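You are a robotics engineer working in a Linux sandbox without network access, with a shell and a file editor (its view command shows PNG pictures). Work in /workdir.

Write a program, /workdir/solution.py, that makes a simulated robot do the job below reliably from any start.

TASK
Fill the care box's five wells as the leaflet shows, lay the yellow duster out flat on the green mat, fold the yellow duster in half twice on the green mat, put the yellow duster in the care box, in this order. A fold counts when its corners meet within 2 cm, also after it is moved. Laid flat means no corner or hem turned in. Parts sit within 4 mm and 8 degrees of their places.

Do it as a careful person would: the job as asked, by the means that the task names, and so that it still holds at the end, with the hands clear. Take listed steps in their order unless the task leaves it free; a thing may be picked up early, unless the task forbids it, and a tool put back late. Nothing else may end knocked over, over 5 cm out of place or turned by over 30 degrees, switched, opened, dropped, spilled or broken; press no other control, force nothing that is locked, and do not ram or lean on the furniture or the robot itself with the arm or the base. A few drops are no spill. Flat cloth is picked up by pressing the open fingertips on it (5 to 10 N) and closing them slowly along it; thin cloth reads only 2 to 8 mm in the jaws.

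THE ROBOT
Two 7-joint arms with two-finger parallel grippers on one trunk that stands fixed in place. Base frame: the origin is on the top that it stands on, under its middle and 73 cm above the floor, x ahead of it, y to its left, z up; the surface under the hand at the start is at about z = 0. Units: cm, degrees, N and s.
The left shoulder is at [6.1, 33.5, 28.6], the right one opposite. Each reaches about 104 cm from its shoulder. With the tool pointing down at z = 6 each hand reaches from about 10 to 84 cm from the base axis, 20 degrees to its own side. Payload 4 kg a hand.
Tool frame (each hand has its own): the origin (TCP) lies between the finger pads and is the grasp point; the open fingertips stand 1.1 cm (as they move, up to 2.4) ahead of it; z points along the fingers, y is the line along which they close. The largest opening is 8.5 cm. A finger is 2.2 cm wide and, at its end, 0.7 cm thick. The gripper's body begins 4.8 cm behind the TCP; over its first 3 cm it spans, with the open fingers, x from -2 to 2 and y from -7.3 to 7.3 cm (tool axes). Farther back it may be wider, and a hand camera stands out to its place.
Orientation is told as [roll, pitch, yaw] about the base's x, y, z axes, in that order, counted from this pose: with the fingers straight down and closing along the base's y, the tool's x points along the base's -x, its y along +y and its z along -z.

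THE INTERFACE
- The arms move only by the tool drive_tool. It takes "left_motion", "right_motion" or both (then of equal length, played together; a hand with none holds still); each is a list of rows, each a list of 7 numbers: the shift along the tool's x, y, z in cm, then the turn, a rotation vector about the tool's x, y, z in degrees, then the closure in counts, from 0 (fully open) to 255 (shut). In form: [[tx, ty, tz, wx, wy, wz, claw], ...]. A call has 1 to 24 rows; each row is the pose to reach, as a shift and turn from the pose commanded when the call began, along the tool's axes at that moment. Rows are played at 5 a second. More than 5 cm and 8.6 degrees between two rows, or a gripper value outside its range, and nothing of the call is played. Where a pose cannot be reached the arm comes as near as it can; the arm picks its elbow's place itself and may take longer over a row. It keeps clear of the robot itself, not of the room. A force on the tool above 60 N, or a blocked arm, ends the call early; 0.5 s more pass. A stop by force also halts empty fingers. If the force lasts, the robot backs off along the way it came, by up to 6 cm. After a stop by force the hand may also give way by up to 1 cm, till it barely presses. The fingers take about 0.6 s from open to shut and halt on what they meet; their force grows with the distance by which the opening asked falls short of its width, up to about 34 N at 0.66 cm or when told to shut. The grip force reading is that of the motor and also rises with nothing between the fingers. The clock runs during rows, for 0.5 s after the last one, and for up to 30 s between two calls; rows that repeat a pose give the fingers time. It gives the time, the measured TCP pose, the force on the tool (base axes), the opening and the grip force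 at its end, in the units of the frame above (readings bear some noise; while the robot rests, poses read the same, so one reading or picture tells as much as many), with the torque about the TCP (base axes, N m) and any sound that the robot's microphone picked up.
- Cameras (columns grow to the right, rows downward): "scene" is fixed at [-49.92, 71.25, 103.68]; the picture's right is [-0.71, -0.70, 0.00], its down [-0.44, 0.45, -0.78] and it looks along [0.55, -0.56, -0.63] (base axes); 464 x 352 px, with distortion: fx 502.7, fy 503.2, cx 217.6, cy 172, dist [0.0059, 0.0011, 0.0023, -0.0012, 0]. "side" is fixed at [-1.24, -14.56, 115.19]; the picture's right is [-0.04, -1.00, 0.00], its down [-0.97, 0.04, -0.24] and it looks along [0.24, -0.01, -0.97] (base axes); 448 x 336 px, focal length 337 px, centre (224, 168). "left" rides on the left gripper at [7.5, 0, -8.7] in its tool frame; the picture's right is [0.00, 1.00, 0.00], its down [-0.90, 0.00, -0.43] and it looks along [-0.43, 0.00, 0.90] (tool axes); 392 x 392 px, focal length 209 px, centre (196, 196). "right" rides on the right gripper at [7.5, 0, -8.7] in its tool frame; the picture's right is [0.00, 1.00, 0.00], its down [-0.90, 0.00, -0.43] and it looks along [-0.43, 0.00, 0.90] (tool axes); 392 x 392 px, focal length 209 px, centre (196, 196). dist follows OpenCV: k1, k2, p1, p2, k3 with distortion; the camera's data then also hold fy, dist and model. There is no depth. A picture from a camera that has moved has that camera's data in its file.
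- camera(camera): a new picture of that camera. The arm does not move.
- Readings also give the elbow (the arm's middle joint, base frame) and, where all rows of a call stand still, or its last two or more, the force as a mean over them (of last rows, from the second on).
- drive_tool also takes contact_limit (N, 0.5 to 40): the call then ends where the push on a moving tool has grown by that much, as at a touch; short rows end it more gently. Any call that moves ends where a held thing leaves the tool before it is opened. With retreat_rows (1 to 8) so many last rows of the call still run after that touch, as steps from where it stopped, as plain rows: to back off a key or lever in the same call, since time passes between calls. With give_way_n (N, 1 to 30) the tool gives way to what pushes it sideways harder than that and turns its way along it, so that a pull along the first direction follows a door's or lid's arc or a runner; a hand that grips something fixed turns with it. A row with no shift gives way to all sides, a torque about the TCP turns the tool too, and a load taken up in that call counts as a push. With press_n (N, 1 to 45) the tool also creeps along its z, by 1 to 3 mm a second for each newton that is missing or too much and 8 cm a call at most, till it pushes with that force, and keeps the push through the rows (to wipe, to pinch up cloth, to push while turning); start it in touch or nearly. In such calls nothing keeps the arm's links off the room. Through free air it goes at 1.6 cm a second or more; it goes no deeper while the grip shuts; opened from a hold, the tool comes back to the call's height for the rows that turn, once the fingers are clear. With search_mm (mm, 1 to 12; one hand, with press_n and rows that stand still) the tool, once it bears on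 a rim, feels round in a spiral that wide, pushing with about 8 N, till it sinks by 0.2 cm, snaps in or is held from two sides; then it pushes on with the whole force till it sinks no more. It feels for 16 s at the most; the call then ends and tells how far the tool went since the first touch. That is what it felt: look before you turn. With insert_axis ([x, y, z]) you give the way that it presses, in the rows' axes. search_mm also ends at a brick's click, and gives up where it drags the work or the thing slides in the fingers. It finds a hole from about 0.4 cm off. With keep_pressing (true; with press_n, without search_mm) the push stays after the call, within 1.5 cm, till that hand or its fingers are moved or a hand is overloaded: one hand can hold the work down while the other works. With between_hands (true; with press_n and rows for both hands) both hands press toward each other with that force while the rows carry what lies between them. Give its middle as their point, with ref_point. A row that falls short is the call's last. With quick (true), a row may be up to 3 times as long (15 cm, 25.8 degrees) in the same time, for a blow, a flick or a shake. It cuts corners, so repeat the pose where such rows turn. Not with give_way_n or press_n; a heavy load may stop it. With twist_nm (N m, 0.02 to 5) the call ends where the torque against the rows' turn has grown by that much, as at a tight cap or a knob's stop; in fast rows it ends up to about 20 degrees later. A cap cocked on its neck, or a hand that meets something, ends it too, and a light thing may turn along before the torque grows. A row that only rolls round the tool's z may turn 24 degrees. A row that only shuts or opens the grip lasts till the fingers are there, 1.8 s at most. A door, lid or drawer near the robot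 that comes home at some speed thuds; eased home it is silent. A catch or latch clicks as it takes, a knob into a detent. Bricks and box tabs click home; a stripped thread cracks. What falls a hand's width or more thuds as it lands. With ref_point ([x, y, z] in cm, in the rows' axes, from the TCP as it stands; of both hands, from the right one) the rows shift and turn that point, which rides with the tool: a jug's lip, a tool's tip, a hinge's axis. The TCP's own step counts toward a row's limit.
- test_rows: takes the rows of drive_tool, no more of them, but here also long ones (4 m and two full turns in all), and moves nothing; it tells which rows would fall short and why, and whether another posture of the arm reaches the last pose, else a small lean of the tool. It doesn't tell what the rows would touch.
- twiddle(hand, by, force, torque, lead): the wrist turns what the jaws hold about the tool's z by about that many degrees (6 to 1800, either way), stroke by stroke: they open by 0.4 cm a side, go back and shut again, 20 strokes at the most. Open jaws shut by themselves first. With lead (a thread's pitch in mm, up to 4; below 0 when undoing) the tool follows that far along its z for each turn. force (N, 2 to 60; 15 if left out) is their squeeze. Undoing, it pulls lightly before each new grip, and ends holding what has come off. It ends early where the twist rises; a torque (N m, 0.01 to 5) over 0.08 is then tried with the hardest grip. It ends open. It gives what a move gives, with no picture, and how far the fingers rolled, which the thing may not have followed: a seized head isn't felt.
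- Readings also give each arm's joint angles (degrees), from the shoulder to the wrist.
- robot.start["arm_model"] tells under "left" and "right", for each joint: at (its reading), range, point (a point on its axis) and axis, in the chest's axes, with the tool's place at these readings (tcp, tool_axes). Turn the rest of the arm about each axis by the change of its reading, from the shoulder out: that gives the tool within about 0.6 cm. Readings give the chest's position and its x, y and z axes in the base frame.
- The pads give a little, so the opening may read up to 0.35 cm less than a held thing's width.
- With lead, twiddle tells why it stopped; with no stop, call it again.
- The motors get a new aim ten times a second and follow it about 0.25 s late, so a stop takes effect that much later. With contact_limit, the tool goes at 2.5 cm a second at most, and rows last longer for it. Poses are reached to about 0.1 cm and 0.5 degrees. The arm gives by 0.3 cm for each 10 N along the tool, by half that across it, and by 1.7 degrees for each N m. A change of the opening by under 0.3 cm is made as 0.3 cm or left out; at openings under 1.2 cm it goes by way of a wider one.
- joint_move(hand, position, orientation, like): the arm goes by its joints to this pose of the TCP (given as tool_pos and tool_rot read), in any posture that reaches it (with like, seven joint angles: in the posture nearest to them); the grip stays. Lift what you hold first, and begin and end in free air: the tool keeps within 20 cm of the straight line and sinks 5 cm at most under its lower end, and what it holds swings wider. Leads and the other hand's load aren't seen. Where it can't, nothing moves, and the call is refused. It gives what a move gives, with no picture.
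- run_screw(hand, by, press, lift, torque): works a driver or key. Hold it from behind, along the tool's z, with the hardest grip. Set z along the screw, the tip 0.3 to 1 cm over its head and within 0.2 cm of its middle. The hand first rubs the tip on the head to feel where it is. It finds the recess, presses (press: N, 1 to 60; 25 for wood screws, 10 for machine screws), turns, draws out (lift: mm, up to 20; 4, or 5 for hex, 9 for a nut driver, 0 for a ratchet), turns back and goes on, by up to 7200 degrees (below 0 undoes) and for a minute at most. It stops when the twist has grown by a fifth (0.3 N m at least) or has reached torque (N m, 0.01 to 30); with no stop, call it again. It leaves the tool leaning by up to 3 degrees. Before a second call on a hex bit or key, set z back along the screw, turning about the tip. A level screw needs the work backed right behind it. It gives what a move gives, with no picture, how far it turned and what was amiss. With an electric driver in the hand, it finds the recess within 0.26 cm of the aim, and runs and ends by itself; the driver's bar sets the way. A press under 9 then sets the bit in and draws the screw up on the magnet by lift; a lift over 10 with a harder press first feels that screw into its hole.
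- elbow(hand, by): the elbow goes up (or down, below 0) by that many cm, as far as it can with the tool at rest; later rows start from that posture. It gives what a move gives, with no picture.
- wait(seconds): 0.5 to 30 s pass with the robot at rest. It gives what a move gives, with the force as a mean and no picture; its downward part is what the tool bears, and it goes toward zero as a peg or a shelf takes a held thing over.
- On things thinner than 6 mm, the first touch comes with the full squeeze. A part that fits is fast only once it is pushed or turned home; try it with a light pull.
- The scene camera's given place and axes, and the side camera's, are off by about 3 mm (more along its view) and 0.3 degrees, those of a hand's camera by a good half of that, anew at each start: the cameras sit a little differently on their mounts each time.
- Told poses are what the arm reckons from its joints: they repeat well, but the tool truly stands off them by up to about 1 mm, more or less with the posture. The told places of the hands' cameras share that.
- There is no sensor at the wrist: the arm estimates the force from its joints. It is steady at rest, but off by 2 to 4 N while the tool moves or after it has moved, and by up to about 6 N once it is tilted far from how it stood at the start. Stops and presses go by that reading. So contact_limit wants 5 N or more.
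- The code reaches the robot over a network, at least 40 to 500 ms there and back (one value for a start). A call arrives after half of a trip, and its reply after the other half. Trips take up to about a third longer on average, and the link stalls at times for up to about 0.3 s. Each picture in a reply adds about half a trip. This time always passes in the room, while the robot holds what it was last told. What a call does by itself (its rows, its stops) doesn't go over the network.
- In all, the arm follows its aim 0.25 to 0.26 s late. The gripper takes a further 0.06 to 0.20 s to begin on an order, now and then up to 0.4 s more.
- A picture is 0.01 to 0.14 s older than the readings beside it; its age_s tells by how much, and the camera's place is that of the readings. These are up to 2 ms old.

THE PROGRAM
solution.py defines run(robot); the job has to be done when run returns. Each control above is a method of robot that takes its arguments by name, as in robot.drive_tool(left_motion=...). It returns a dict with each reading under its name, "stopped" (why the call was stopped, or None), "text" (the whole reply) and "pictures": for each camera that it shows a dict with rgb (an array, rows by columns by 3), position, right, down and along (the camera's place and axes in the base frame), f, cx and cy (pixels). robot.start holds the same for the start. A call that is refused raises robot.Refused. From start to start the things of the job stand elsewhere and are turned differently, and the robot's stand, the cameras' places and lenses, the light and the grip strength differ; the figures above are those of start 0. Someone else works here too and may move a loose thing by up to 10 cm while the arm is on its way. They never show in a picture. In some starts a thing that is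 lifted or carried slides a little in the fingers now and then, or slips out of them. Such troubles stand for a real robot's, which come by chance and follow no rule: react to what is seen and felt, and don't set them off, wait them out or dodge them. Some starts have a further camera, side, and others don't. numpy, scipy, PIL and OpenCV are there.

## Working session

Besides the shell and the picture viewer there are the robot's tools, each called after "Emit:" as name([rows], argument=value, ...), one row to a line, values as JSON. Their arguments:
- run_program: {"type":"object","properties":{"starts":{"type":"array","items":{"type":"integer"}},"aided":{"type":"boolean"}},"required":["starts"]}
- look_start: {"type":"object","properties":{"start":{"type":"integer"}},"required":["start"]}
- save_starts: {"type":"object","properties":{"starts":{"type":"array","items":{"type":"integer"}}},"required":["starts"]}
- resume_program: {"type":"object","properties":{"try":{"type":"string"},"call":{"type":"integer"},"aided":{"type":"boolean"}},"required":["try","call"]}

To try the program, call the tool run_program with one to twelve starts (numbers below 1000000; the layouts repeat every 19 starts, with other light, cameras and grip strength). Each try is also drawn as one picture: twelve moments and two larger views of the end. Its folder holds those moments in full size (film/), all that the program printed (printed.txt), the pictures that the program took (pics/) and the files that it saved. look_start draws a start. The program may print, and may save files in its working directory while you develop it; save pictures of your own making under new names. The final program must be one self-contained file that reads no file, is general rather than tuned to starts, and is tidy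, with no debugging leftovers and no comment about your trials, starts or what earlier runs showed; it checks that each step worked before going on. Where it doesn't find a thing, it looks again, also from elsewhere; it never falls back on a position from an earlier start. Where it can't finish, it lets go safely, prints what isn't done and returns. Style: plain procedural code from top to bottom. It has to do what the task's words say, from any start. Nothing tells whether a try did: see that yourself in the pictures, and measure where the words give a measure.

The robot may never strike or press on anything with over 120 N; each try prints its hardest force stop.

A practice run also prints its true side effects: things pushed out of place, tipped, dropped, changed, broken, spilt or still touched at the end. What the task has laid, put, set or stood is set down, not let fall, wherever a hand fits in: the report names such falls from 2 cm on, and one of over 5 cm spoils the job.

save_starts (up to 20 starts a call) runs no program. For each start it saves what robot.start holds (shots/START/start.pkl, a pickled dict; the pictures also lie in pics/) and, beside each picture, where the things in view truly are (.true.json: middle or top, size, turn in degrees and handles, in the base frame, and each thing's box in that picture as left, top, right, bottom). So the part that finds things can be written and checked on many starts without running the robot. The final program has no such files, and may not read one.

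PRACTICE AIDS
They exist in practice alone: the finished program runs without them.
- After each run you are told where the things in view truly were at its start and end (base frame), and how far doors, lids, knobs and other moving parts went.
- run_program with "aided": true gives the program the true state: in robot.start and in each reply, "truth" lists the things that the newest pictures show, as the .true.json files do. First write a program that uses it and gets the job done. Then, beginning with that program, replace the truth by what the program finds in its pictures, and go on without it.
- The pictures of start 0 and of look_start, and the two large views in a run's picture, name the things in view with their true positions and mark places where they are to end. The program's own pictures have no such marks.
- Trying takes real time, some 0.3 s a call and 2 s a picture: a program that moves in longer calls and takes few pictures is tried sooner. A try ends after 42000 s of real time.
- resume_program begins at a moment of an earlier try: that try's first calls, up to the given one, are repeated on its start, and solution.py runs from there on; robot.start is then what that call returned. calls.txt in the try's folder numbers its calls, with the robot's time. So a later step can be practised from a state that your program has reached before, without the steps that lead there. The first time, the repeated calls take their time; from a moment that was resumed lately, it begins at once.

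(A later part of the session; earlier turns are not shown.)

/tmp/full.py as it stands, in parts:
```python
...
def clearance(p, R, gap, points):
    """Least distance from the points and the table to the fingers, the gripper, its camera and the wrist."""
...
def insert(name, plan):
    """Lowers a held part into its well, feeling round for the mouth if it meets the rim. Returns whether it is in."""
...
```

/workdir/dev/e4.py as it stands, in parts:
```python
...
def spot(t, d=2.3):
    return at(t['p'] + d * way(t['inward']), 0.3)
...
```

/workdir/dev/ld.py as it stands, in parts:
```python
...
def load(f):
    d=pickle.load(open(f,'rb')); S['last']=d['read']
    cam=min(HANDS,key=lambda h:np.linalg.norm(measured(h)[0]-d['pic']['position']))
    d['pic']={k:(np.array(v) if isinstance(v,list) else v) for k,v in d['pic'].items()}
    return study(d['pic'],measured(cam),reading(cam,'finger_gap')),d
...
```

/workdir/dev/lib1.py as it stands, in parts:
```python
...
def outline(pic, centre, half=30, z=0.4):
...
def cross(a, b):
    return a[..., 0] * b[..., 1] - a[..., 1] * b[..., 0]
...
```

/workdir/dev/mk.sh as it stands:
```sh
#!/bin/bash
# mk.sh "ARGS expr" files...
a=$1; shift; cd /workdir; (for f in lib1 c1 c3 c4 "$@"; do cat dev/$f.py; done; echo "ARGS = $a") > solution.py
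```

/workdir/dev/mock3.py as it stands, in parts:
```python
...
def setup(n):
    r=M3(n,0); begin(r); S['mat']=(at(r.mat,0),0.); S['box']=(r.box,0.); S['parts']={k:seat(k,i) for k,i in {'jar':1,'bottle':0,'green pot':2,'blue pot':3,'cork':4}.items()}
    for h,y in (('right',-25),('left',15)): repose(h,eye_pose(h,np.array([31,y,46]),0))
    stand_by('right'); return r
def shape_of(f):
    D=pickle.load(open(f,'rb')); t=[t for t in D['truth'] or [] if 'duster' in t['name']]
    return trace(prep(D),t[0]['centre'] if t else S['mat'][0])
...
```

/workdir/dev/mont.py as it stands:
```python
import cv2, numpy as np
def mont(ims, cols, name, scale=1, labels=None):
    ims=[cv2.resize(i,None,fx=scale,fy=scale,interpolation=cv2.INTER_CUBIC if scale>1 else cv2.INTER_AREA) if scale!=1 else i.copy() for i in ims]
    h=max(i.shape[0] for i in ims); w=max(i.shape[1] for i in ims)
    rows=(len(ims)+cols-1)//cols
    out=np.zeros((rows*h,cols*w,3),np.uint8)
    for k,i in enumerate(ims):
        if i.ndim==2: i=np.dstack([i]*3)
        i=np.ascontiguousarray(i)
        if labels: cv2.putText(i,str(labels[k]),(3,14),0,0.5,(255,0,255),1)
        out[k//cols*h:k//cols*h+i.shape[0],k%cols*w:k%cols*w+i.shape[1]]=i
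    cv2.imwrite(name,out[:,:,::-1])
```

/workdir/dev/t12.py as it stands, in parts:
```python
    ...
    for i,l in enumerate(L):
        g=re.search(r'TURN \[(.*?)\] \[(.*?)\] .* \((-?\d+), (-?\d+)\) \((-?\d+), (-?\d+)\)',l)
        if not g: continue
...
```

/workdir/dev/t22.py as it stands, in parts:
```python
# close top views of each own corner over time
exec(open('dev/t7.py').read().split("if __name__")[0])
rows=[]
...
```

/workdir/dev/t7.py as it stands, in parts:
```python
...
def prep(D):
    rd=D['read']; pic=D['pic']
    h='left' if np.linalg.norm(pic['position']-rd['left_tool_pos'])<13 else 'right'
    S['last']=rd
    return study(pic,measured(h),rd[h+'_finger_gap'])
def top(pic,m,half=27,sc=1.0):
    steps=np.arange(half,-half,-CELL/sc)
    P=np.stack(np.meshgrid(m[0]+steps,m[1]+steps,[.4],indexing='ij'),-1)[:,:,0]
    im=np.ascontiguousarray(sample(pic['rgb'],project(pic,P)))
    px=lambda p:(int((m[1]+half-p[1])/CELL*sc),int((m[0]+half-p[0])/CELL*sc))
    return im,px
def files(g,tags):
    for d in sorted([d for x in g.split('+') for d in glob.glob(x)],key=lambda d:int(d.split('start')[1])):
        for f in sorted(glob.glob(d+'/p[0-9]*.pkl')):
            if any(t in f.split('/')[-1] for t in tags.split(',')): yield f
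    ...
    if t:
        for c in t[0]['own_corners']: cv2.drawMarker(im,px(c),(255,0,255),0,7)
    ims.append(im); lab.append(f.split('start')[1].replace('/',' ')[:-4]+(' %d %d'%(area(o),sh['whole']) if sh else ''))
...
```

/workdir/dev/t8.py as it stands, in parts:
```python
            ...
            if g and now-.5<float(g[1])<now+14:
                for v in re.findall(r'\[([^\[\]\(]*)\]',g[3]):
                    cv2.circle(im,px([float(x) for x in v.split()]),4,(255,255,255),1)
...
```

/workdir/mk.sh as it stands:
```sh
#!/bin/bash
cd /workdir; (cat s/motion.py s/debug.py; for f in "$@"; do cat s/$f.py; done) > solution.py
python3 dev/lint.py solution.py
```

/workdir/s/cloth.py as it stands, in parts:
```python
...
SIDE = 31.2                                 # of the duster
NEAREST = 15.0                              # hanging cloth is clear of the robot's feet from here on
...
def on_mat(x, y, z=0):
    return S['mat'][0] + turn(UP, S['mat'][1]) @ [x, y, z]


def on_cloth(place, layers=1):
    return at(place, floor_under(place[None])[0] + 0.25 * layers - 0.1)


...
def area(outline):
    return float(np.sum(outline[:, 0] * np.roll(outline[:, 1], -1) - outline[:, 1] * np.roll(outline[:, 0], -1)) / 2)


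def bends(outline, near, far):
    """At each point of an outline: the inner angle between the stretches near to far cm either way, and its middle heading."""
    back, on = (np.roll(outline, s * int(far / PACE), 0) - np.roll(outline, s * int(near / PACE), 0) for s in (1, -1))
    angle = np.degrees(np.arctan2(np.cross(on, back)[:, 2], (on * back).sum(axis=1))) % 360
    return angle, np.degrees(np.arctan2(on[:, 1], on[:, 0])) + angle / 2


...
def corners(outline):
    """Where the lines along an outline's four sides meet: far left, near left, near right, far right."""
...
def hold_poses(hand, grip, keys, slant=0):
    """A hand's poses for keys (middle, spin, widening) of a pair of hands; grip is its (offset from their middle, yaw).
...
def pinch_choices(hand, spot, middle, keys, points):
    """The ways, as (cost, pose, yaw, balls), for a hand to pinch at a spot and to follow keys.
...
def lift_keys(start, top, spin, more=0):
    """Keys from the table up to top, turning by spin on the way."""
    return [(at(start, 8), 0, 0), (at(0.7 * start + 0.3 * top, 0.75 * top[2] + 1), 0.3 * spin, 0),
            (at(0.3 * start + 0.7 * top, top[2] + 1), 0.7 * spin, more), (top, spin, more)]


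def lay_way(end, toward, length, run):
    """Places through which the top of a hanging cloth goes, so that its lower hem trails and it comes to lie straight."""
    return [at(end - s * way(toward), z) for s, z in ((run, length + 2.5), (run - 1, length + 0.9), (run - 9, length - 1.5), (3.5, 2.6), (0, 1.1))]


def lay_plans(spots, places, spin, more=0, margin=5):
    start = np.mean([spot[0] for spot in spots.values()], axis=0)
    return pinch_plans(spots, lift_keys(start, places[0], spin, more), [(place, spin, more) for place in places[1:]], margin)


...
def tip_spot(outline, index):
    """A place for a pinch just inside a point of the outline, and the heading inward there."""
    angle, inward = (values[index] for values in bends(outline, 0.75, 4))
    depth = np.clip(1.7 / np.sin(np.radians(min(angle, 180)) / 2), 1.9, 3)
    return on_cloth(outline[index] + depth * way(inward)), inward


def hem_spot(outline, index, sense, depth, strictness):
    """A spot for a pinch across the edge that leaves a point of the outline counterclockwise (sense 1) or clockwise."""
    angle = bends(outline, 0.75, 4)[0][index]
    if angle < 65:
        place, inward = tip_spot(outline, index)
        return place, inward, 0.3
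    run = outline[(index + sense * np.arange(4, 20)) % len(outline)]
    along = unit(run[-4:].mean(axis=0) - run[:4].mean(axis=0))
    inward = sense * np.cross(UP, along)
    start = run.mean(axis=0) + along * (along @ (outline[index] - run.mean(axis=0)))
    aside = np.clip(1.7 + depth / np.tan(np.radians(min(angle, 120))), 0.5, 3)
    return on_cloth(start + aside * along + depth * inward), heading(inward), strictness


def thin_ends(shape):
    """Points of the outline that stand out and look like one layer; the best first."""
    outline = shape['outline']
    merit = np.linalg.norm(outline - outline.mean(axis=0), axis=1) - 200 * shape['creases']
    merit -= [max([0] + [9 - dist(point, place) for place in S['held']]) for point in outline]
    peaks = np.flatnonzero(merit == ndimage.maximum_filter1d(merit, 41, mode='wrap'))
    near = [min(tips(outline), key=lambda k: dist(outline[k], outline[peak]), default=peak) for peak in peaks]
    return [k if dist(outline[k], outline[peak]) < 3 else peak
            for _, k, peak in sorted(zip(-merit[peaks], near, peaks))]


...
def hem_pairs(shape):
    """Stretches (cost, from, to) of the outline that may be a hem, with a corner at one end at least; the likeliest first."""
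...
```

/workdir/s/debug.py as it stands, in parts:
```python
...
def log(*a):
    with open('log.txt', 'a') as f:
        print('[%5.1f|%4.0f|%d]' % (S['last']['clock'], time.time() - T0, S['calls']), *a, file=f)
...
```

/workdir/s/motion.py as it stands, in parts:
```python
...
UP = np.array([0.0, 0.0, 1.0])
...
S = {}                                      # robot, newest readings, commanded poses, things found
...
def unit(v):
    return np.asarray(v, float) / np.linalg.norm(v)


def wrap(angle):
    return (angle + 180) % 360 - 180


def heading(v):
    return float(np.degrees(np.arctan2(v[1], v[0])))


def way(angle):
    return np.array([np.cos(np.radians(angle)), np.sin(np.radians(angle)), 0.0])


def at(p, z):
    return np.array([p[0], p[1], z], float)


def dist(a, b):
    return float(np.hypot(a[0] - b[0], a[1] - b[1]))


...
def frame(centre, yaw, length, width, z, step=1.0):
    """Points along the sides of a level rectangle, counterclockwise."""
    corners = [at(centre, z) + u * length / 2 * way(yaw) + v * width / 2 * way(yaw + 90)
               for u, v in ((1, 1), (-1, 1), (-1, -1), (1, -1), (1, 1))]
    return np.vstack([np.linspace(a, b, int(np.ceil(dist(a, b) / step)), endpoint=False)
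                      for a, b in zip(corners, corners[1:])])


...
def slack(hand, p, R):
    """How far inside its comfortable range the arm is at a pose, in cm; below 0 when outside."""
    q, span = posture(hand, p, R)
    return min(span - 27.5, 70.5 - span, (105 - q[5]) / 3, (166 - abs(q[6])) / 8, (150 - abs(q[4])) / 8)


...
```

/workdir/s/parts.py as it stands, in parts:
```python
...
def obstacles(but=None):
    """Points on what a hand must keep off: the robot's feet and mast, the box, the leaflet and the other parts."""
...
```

```bash
cd /workdir; cat > dev/t31.py <<'E'
import sys,glob,pickle,cv2; sys.path.insert(0,'dev')
from mont import mont
fs=[f for d in sys.argv[1].split('+') for f in sorted(glob.glob('runs/'+d+'*/p[0-9]*.pkl')) if any(t in f.split('/')[-1] for t in sys.argv[2].split(','))]
x0,y0,x1,y1=map(int,sys.argv[5].split(','))
mont([cv2.resize(pickle.load(open(f,'rb'))['pic']['rgb'][y0:y1,x0:x1].copy(),None,fx=float(sys.argv[4]),fy=float(sys.argv[4]),interpolation=cv2.INTER_CUBIC) for f in fs],int(sys.argv[3]),'v/a.png',1,labels=[f.split('start')[1][:2]+' '+f.split('/')[-1][:-4] for f in fs])
E
python3 dev/t31.py 044_start45+044_start48+044_start41+044_start44+044_start40 arch,down_r,ridge_r,laid_r,free_r 5 2 110,130,310,300
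```

```text
(no output)
```

View /workdir/v/a.png

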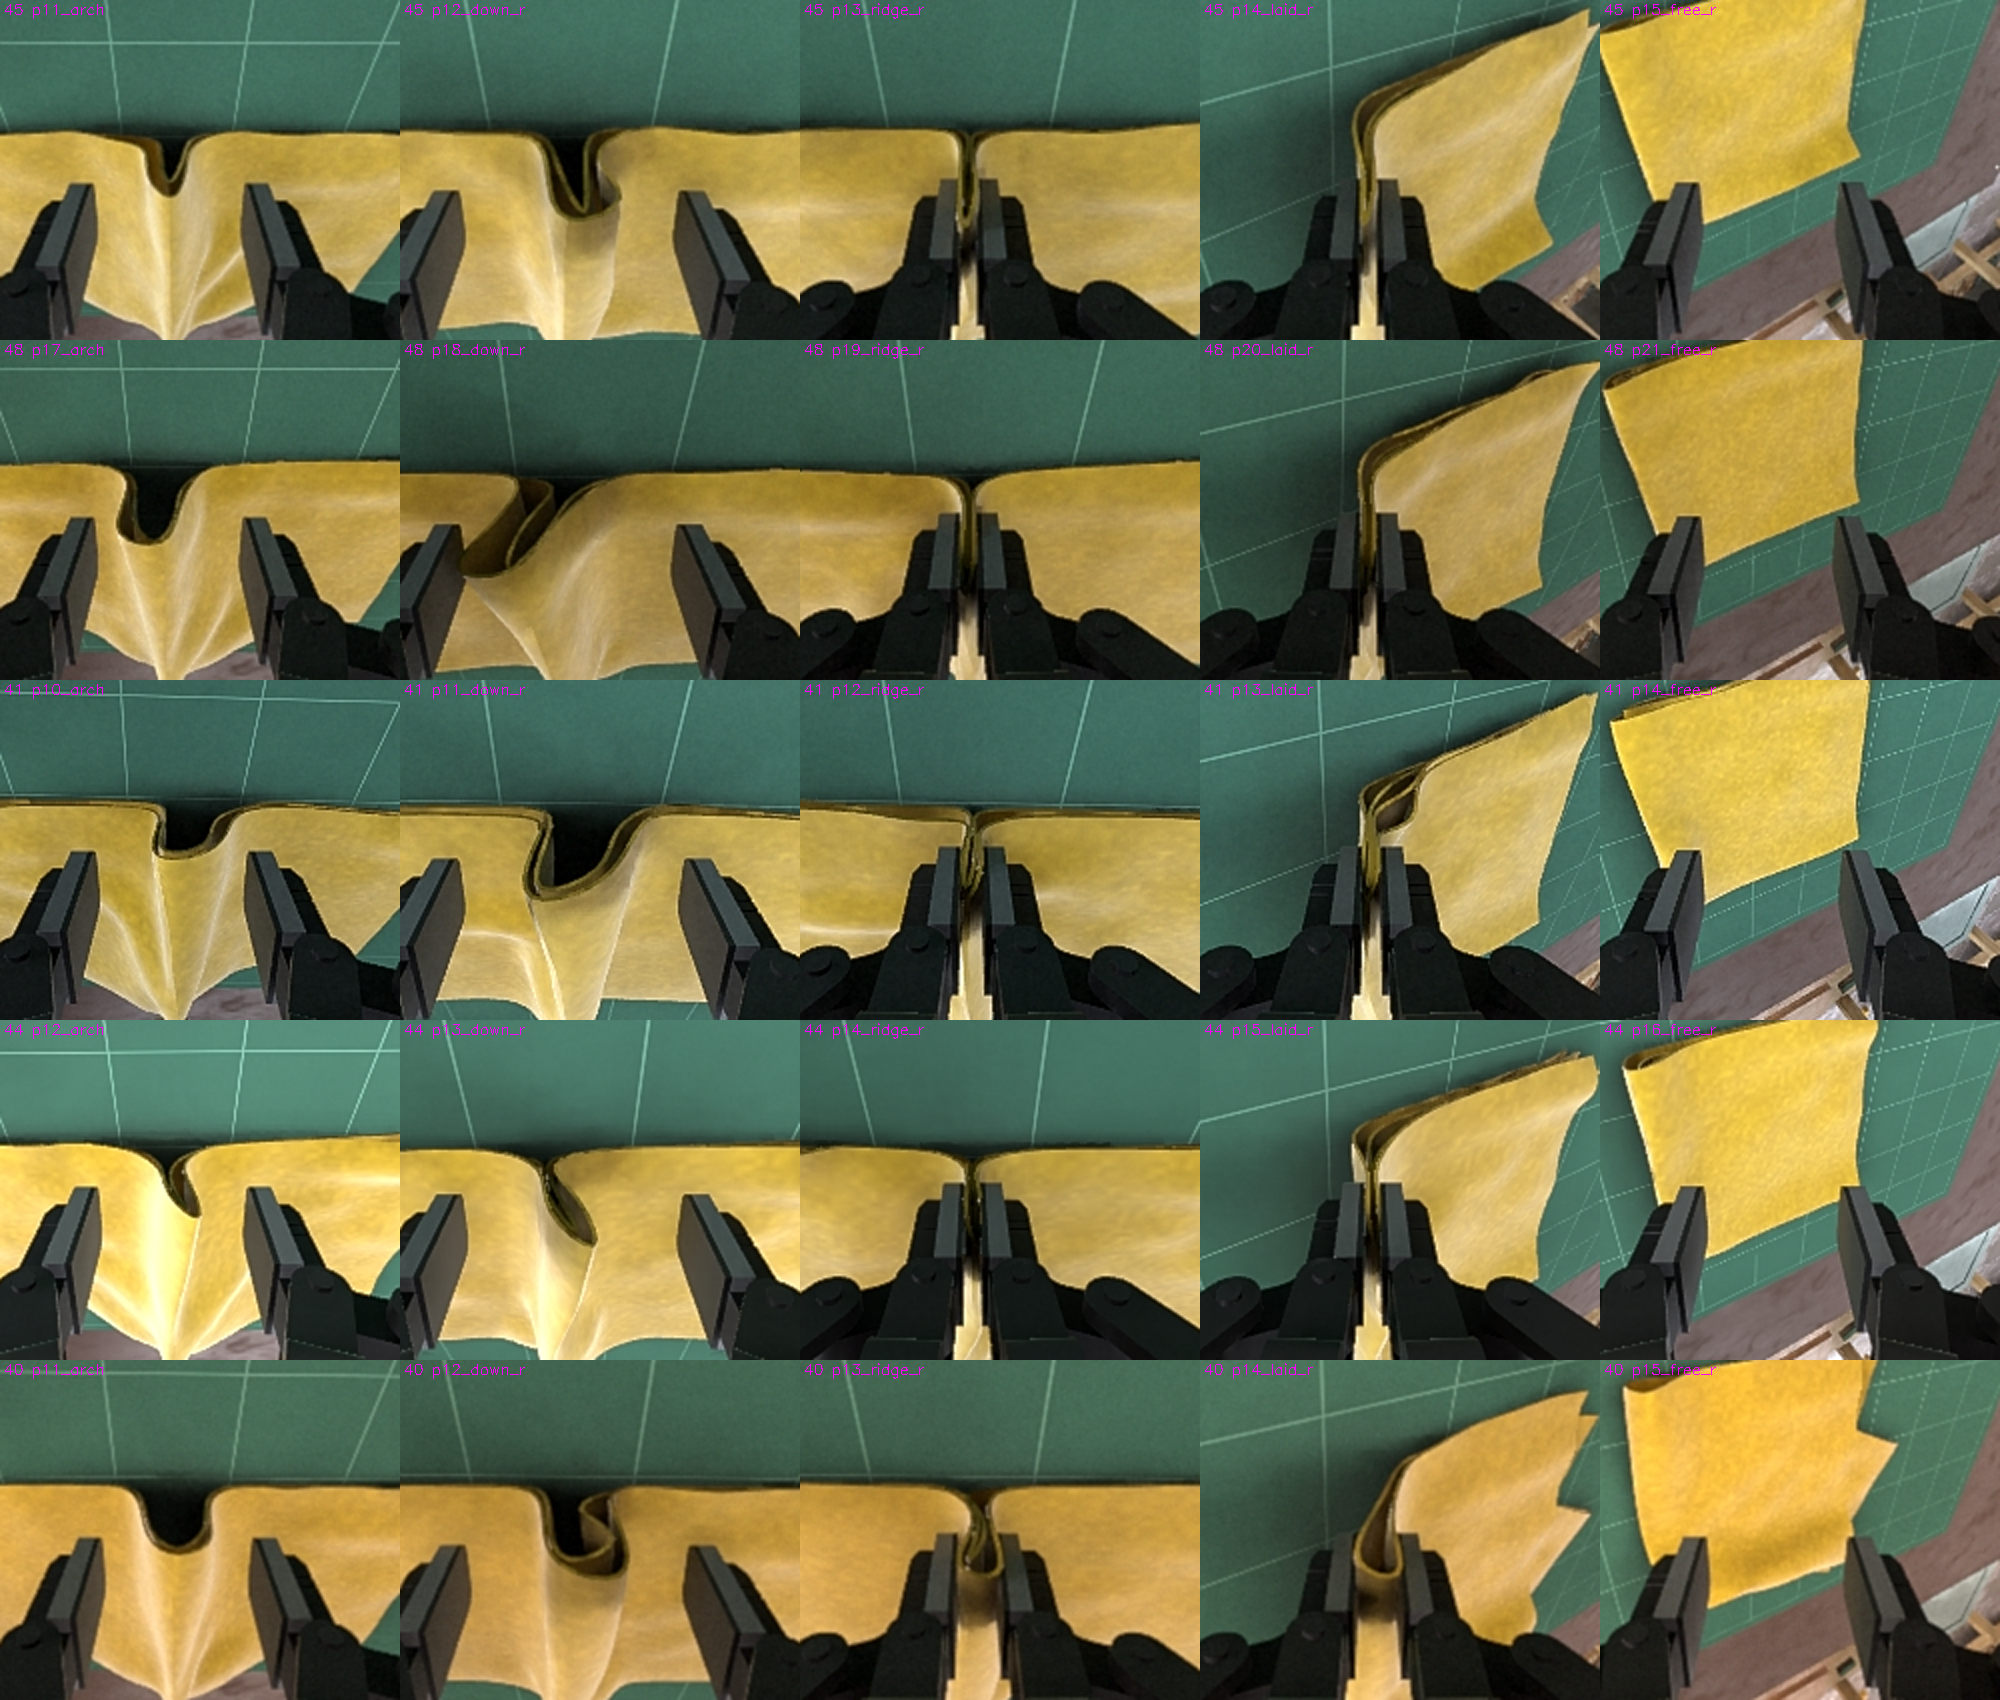

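```bash
cd /workdir; cat > dev/mock8.py <<'E'
# fold_once plan availability over layouts and cloth offsets
exec(open('/workdir/dev/mock3.py').read().split("if __name__=='__main__':\n    os.makedirs('/tmp/m3'")[0])
os.makedirs('/tmp/m3',exist_ok=True); os.chdir('/tmp/m3'); os.system('rm -f log.txt')
seen=set()
for n in range(19):
    r=setup(n)
    if tuple(S['mat'][0]) in seen: continue
    seen.add(tuple(S['mat'][0])); out=[]
    for dx,dy,a in ((0,0,0),(-5,5,0),(5,5,0),(-5,-5,0),(5,-5,0),(0,0,8),(0,0,-8)):
        far_left, near_left, near_right, far_right = corners(frame(on_mat(dx,dy),a,31,31,0,.25))
        left,right=(far_left+near_left)/2,(far_right+near_right)/2
        inward, closing = 2 * unit(right - left), heading(left - right) - 90
        spots = {'left': (on_cloth(left + inward), closing, 5), 'right': (on_cloth(right - inward), closing, 5)}
        end = on_mat(max(11, NEAREST + 34 - S['mat'][0][0]), -3)
        places = lay_way(end, 0, 14.6, 28)
        pl=list(lay_plans(spots, places, wrap(-closing), 0.2, 6))
        if pl: out.append('%d'%pl[0]['cost'])
        else:
            start = np.mean([spot[0] for spot in spots.values()], axis=0)
            keys=[lift_keys(start, places[0], wrap(-closing), .2)[-1],(places[-1],wrap(-closing),.2)]
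            out.append('none'+str([len(pinch_choices(h,s,start,keys,obstacles())) for h,s in spots.items()]))
    print(n,S['mat'][0],out)
E
python3 dev/mock8.py; grep -n "def clearance" -A22 s/parts.py;  grep -n "def obstacles" -A25 s/parts.py; grep -n "def leaflet" -A12 s/parts.py
```

```text
0 [39.5  8.5  0. ] ['7', '7', '7', '7', '7', '7', '7']
1 [39.5 13.5  0. ] ['6', '6', '6', '6', '6', '6', '6']
2 [39.5 23.5  0. ] ['5', '5', '5', '5', '5', '5', '5']
4 [39.5 33.5  0. ] ['4', '4', '12', '4', '4', '4', '4']
9 [34.5 28.5  0. ] ['5', '5', '5', '29', '5', '5', '5']
13 [34.5 18.5  0. ] ['6', '30', '6', '39', '6', '20', '6']
17 [39.5 18.5  0. ] ['6', '6', '6', '6', '6', '6', '6']
32:def clearance(p, R, gap, points):
33-    """Least distance from the points and the table to the fingers, the gripper, its camera and the wrist."""
34-    q = (points[np.linalg.norm(points - p + 12 * R[:, 2], axis=1) < 24] - p) @ R
35-    q[:, 1] = np.abs(q[:, 1])
36-    tip = np.interp(gap, [4, 8.5], [TIP, 1.1])
37-    boxes = np.array([[-1.1, gap / 2, tip - 3.8, 1.1, gap / 2 + 0.75, tip],
38-                      [-1.4, gap / 2, -4.8, 1.4, gap / 2 + 2.6, tip - 3.4],
39-                      [-2, 0, -9, 2, 7.3, -4.8], [-4.2, 0, -WRIST, 4.2, 4.6, -7.8], [0, 0, -14, 10.5, 3, -7.2]])
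40-    outside = np.maximum(boxes[:, None, :3] - q, q - boxes[:, None, 3:])
41-    apart = np.linalg.norm(np.maximum(outside, 0), axis=2) + np.minimum(outside.max(axis=2), 0)
42-    above_table = p[2] + np.minimum(boxes[2:, :3] * R[2], boxes[2:, 3:] * R[2]).sum(axis=1).min() - 0.6
43-    return float(np.min(apart - [[0], [0.2], [0.5], [1], [1]], initial=min(5, above_table)))
44-
45-
46-def hand_cost(hand, p, R, gap, points, need):
47-    """What speaks against going straight down to a pose; infinite if the hand cannot."""
48-    reach = min(slack(hand, p + z * UP, R) for z in (0, 12))
49-    room = min(clearance(p + z * UP, R, gap, points) for z in (0, 3, 9)) if reach >= 0 else -1
50-    if room < need:
51-        return np.inf
52-    wrist = p - WRIST * R[:, 2]
53-    crossing = max(0, 32 - dist(wrist, SHOULDER[other(hand)]))
54-    return 4 * max(0, 3 - reach) + 15 * max(0, need + 1 - room) + 0.04 * abs(posture(hand, p, R)[0][6]) + 2 * crossing
7:def obstacles(but=None):
8-    """Points on what a hand must keep off: the robot's feet and mast, the box, the leaflet and the other parts."""
9-    points = [ring(ORIGIN, 4.8, z) for z in (2, 5)] + [frame([-2.5, 0], 0, 17.5, 5, z) for z in (8, 11)]
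10-    points += [ring([-0.3 * z, 0], 2.5, 10 + z, 8) for z in range(0, 50, 3)]
11-    points += [ring(s, 6.0, z, 24) for s in SHOULDER.values() for z in range(2, 36, 2)]
12-    centre, yaw = S['box']
13-    points += [frame(centre, yaw, BOX_LENGTH - d, BOX_WIDTH - d, BOX_RIM, 0.5) for d in (0, 2 * BOX_WALL)]
14-    points += [frame(centre + WELL_ROW * way(yaw), yaw, INSERT_WIDTH, BOX_WIDTH - 2, WELL_TOP)]
15-    points += [body(name, pose[:3], part_axes(pose)[0])[::2] for name, pose in S['parts'].items() if name != but]
16-    return np.vstack(points + [leaflet()])
17-
18-
19-def leaflet():
20-    return in_box([[15 + 0.35 * z, y, z] for y in range(-26, 17, 3) for z in range(3, 28, 3)])
21-
22-
23-def in_box(points):
24-    centre, yaw = S['box']
25-    return centre + np.asarray(points, float) @ turn(UP, yaw).T
26-
27-
28-def well_mouth(index):
29-    return in_box([WELL_ROW, (*WELLS, SLOT)[index][0], WELL_TOP])
30-
31-
32-def clearance(p, R, gap, points):
19:def leaflet():
20-    return in_box([[15 + 0.35 * z, y, z] for y in range(-26, 17, 3) for z in range(3, 28, 3)])
21-
22-
23-def in_box(points):
24-    centre, yaw = S['box']
25-    return centre + np.asarray(points, float) @ turn(UP, yaw).T
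26-
27-
28-def well_mouth(index):
29-    return in_box([WELL_ROW, (*WELLS, SLOT)[index][0], WELL_TOP])
30-
31-
```

```bash
cd /workdir; cat > dev/mock9.py <<'E'
exec(open('/workdir/dev/mock3.py').read().split("if __name__=='__main__':\n    os.makedirs('/tmp/m3'")[0])
os.makedirs('/tmp/m3',exist_ok=True); os.chdir('/tmp/m3'); os.system('rm -f log.txt')
r=setup(9)
for myaw in (0,-.3,.3):
  S['mat']=(np.array([34.5,28.57,0]),myaw)
  sh=shape_of(sorted(glob.glob('/workdir/runs/044_start47/p*smooth.pkl'))[1])
  far_left, near_left, near_right, far_right = corners(sh['outline'])
  left,right=(far_left+near_left)/2,(far_right+near_right)/2
  inward, closing = 2 * unit(right - left), heading(left - right) - 90
  spots = {'left': (on_cloth(left + inward), closing, 5), 'right': (on_cloth(right - inward), closing, 5)}
  for more in (0,1,2,4):
    end = on_mat(max(11, NEAREST + 34 - S['mat'][0][0])+more, -3)
    places = lay_way(end, 0, 14.6, 28)
    start = np.mean([spot[0] for spot in spots.values()], axis=0)
    keys=[lift_keys(start, places[0], wrap(-closing), .2)[-1],(places[-1],wrap(-closing),.2)]
    print(myaw,more,closing,[len(pinch_choices(h,s,start,keys,obstacles())) for h,s in spots.items()],len(list(lay_plans(spots, places, wrap(-closing), 0.2, 6))))
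    for h,s in spots.items():
      for yaw in closing+90,closing-90:
        later=hold_poses(h,(at(s[0]-start,0),yaw),keys); print('   ',h,round(yaw),[(round(slack(h,*p),1),round(clearance(*p,4,obstacles()),1)) for p in later]) if more==0 else 0
E
python3 dev/mock9.py; head -5 runs/044_start47/log.txt
```

```text
0 0 -1.4610978488412059 [50, 26] 4
    left 89 [(np.float64(1.1), 3.0), (np.float64(10.6), 5.0)]
    left -91 [(np.float64(1.1), 3.0), (np.float64(8.4), 5.0)]
    right 89 [(np.float64(14.8), 5.0), (np.float64(8.2), 0.6)]
    right -91 [(np.float64(0.6), 5.0), (np.float64(3.7), 0.6)]
0 1 -1.4610978488412059 [50, 0] 0
0 2 -1.4610978488412059 [50, 0] 0
0 4 -1.4610978488412059 [50, 0] 0
-0.3 0 -1.4610978488412059 [50, 16] 4
    left 89 [(np.float64(1.1), 2.9), (np.float64(10.5), 5.0)]
    left -91 [(np.float64(1.1), 2.9), (np.float64(8.5), 5.0)]
    right 89 [(np.float64(14.8), 5.0), (np.float64(8.2), 0.6)]
    right -91 [(np.float64(0.6), 5.0), (np.float64(3.7), 0.6)]
-0.3 1 -1.4610978488412059 [50, 0] 0
-0.3 2 -1.4610978488412059 [50, 0] 0
-0.3 4 -1.4610978488412059 [50, 0] 0
0.3 0 -1.4610978488412059 [50, 26] 4
    left 89 [(np.float64(1.2), 3.0), (np.float64(10.6), 5.0)]
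    left -91 [(np.float64(1.2), 3.0), (np.float64(8.4), 5.0)]
    right 89 [(np.float64(14.7), 5.0), (np.float64(8.1), 0.6)]
    right -91 [(np.float64(0.6), 5.0), (np.float64(3.7), 0.6)]
0.3 1 -1.4610978488412059 [50, 0] 0
0.3 2 -1.4610978488412059 [50, 0] 0
0.3 4 -1.4610978488412059 [50, 0] 0
[  0.0|   0|0] KEY 3.0 1
[ 25.9|  92|12] heap duster [[35.3, 69.5, 0.1], [26.4, 64.6, 0.1], [16.3, 64.1, 0.1], [29.7, 72.5, -4.5]] 5.5 0.32
[ 25.9|  92|12] area 297 sides, cuts [13.9 22.9 18.7 20.5] [0.9 2.3 4.7 1.2]
[ 25.9|  92|12] ASKEW left [20.15, 61.55, 36.37] F [-0.7, -0.2, -0.8] gap 8.51 gf 0.1 q [ 12 -11  70  99   4  80  59]
[ 32.8| 115|14] GRIPS [14.35 62.48  0.15] cost 4 spin 0 (70, 0)
```

```bash
cd /workdir; cat > dev/t32.py <<'E'
# crops round pinches that came near an ear corner
exec(open('dev/t7.py').read().split("if __name__")[0])
import re
ims=[]
for f in files(sys.argv[1],'op,smooth,heap'):
    D=pickle.load(open(f,'rb')); t=[t for t in D['truth'] or [] if 'duster' in t['name']]
    if not t: continue
    L=open(os.path.dirname(f)+'/log.txt').read().split('\n'); now=D['read']['clock']; G=None
    for i,l in enumerate(L):
        g=re.match(r'\[ *([\d.]+)\|.*?(GRIPS) (.*)',l)
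        if g and now-.5<float(g[1])<now+14 and any('pinched' in x for x in L[i+1:i+4]) : G=g[3]
    if not G: continue
    P=[np.array([float(x) for x in v.split()]) for v in re.findall(r'\[([^\[\]\(]*)\]',G)]; Y=[int(a) for a in re.findall(r'\((-?\d+), ',G)]
    C=np.array(t[0]['own_corners'])
    for p,y in zip(P,Y):
        d=np.linalg.norm((C-p)[:,:2],axis=1); k=d.argmin()
        if k%2 and d[k]<float(sys.argv[2]):
            im,px=top(prep(D),p*[1,1,0],9,2.4)
            cv2.drawMarker(im,px(C[k]),(255,0,0),0,9); cv2.line(im,px(p+2.1*way(y+90)),px(p-2.1*way(y+90)),(255,255,255),1)
            cv2.putText(im,f.split('/')[1][1:3]+'_'+f.split('start')[1][:-4]+' %d:%.1f'%(k,d[k]),(3,12),0,.42,(255,255,255),1); ims.append(im)
mont(ims,8,'v/a.png')
E
python3 dev/t32.py 'runs/0[34][24]_start*' 2.15
```

```text
(no output)
```

View /workdir/v/a.png

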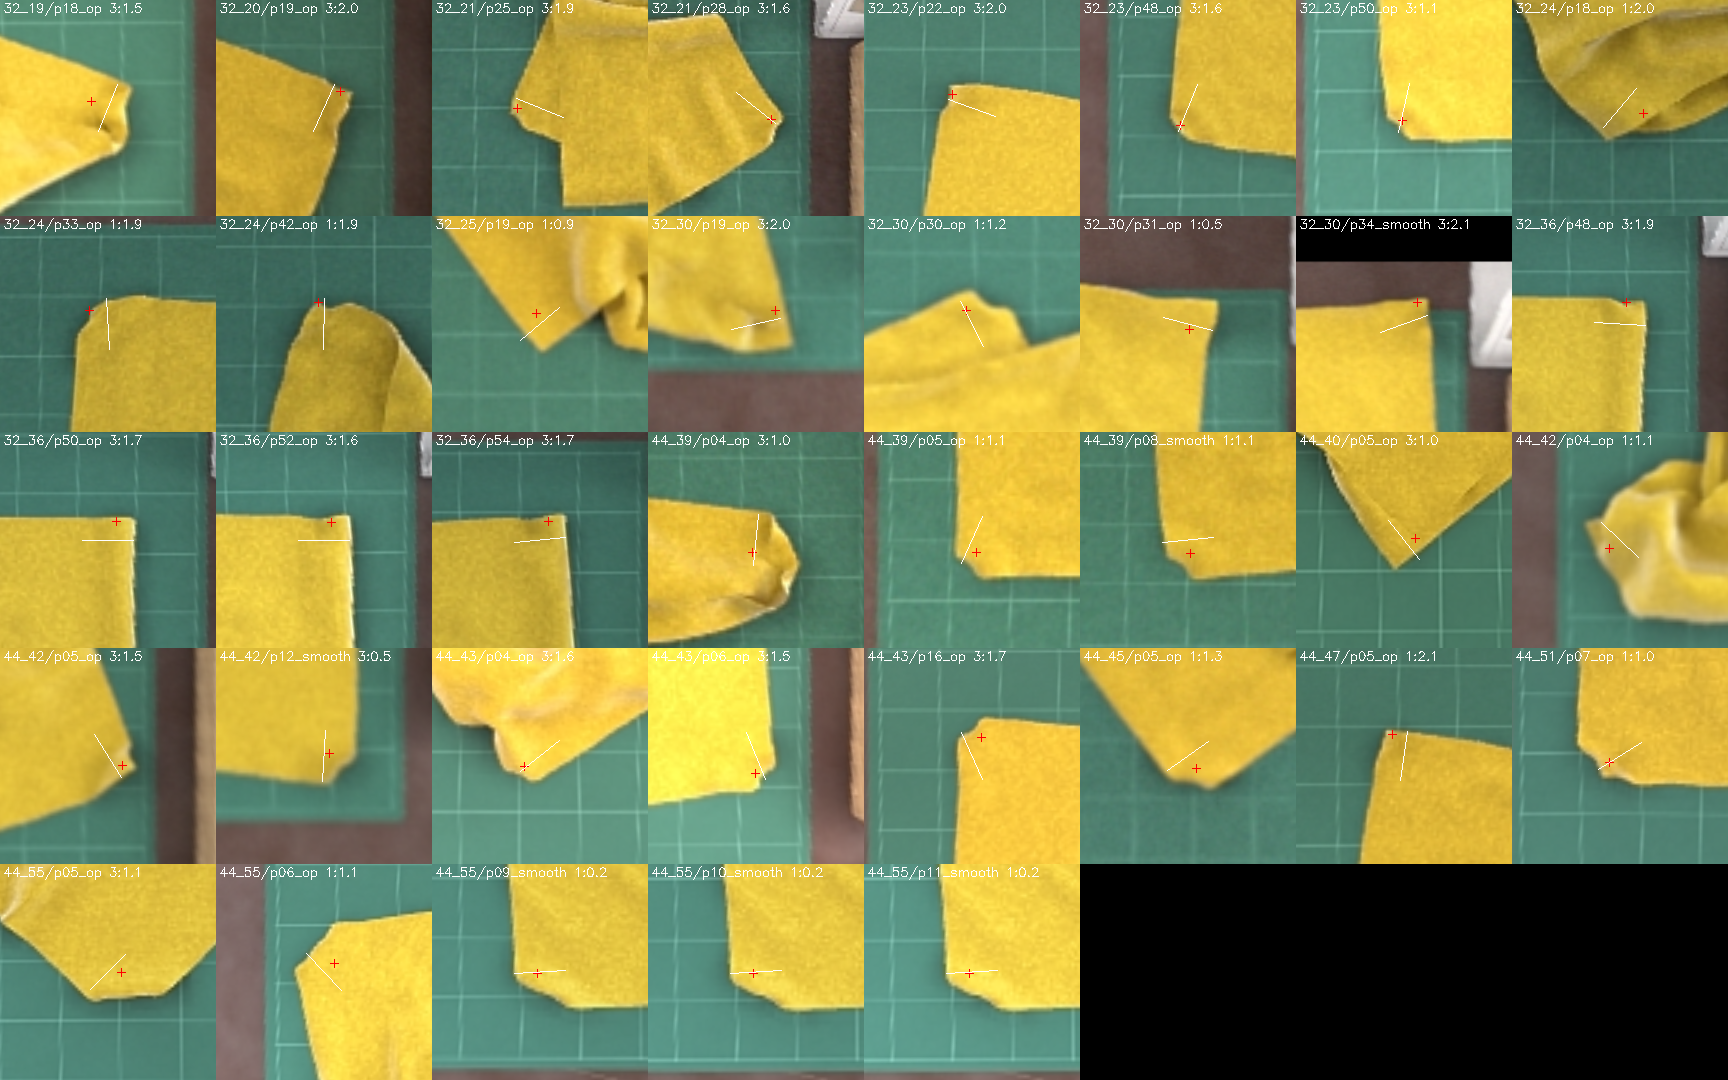

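```bash
cd /workdir; mkdir -p bak/s_045 && cp s/*.py bak/s_045/; python3 - <<'E'
import re
p='s/cloth.py'; s=open(p).read()
old=s[s.index("def hem_spot("):s.index("def thin_ends(")]
new='''def hem_spot(outline, index, sense, depth, strictness):
    """A spot for a pinch across the edge that leaves a point of the outline counterclockwise (sense 1) or clockwise.

    It lies beyond where that edge gets straight, because a corner that is turned in stays so once it has been squeezed.
    """
    angle = bends(outline, 0.75, 4)[0][index]
    if angle < 65:
        place, inward = tip_spot(outline, index)
        return place, inward, 0.3
    edge = outline[(index + sense * np.arange(52)) % len(outline)]
    first = next((k for k in range(26) if np.abs(np.cross(edge[k:k + 26] - edge[k], unit(edge[k + 25] - edge[k]))).max() < 0.4), 0)
    run = edge[first + 4:first + 20]
    along = unit(run[-4:].mean(axis=0) - run[:4].mean(axis=0))
    inward = sense * np.cross(UP, along)
    start = run.mean(axis=0) + along * (along @ (edge[first] - run.mean(axis=0)))
    aside = 2.3 if first > 2 or angle > 100 else np.clip(1.7 + depth / np.tan(np.radians(angle)), 1.7, 3)
    return on_cloth(start + aside * along + depth * inward), heading(inward), strictness


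'''
s=s.replace(old,new); open(p,'w').write(s)
open('dev/old_hem.py','w').write(old.replace('def hem_spot','def old_hem_spot'))
E
./mk.sh vision places models parts cloth fold x3 x9 main
cat > dev/t33.py <<'E'
exec(open('/workdir/dev/mock3.py').read().split("if __name__=='__main__':\n    os.makedirs('/tmp/m3'")[0])
exec(open('/workdir/dev/old_hem.py').read())
os.chdir('/tmp/m3'); setup(0); R=[]
for f in sorted(glob.glob('/workdir/runs/0[34][24]_start*/p*_op.pkl')):
    D=pickle.load(open(f,'rb')); t=[t for t in D['truth'] or [] if 'duster' in t['name']]
    if not t: continue
    sh=shape_of(f)
    if not sh: continue
    o=sh['outline']; C=np.array(t[0]['own_corners']); share=area(o)/SIDE**2
    seen=set()
    for c,a,b in hem_pairs(sh)[:2] if S.update(trail=0,held=[],repeats=0,missed=[]) is None else ():
      for i,s in ((a,1),(b,-1)):
        if (i,s) in seen: continue
        seen.add((i,s))
        d=np.linalg.norm((C-o[i])[:,:2],axis=1); k=d.argmin()
        if d[k]<6:
            inside=np.linalg.norm((o-C[k])[:,:2],axis=1).min()
            R.append((share,inside,dist(old_hem_spot(o,i,s,2.3,1)[0],C[k]),dist(hem_spot(o,i,s,2.3,1)[0],C[k])))
R=np.array(R)
for name,m in (('open free',(R[:,0]>.8)&(R[:,1]<.6)),('open tucked',(R[:,0]>.8)&(R[:,1]>=.6)),('early free',(R[:,0]<=.8)&(R[:,1]<.6)),('early tucked',(R[:,0]<=.8)&(R[:,1]>=.6))):
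    print(name,m.sum(),'old',np.percentile(R[m,2],[5,15,50,85,95]).round(1),(R[m,2]<2.2).mean().round(2),'new',np.percentile(R[m,3],[5,15,50,85,95]).round(1),(R[m,3]<2.2).mean().round(2))
E
python3 dev/t33.py
```

```text
open free 318 old [2.  2.5 2.9 3.2 3.3] 0.08 new [2.3 2.8 3.1 3.5 4.2] 0.03
open tucked 133 old [1.1 1.5 3.3 3.7 4.1] 0.21 new [2.2 3.1 3.4 4.1 5.7] 0.06
early free 169 old [2.  2.4 3.  3.4 3.8] 0.08 new [2.3 2.7 3.1 4.2 7.2] 0.05
early tucked 85 old [0.7 1.3 3.2 3.9 4.3] 0.32 new [0.6 1.5 3.4 5.2 6.8] 0.25
```

```bash
cd /workdir; python3 - <<'E'
p='s/cloth.py'; s=open(p).read()
old=s[s.index("    edge = outline[(index + sense * np.arange(52))"):s.index("    run = edge[first + 4")]
new='''    edge = outline[(index + sense * np.arange(48)) % len(outline)]
    depths = [sense * np.cross(unit(edge[k + 25] - edge[k]), edge[:k + 26] - edge[k])[:, 2] for k in range(22)]
    first = next((k for k, d in enumerate(depths) if np.abs(d[k:]).max() < 0.4 and d[0] >= 0.07 * k), 0)
'''
s=s.replace(old,new); open(p,'w').write(s)
E
./mk.sh vision places models parts cloth fold x3 x9 main; python3 dev/t33.py
```

```text
open free 318 old [2.  2.5 2.9 3.2 3.3] 0.08 new [2.3 2.8 3.1 3.4 4.1] 0.03
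open tucked 133 old [1.1 1.5 3.3 3.7 4.1] 0.21 new [2.2 3.1 3.4 4.  4.6] 0.06
early free 169 old [2.  2.4 3.  3.4 3.8] 0.08 new [2.3 2.7 3.1 3.7 5. ] 0.05
early tucked 85 old [0.7 1.3 3.2 3.9 4.3] 0.32 new [0.6 1.5 3.4 4.3 5.7] 0.25
```

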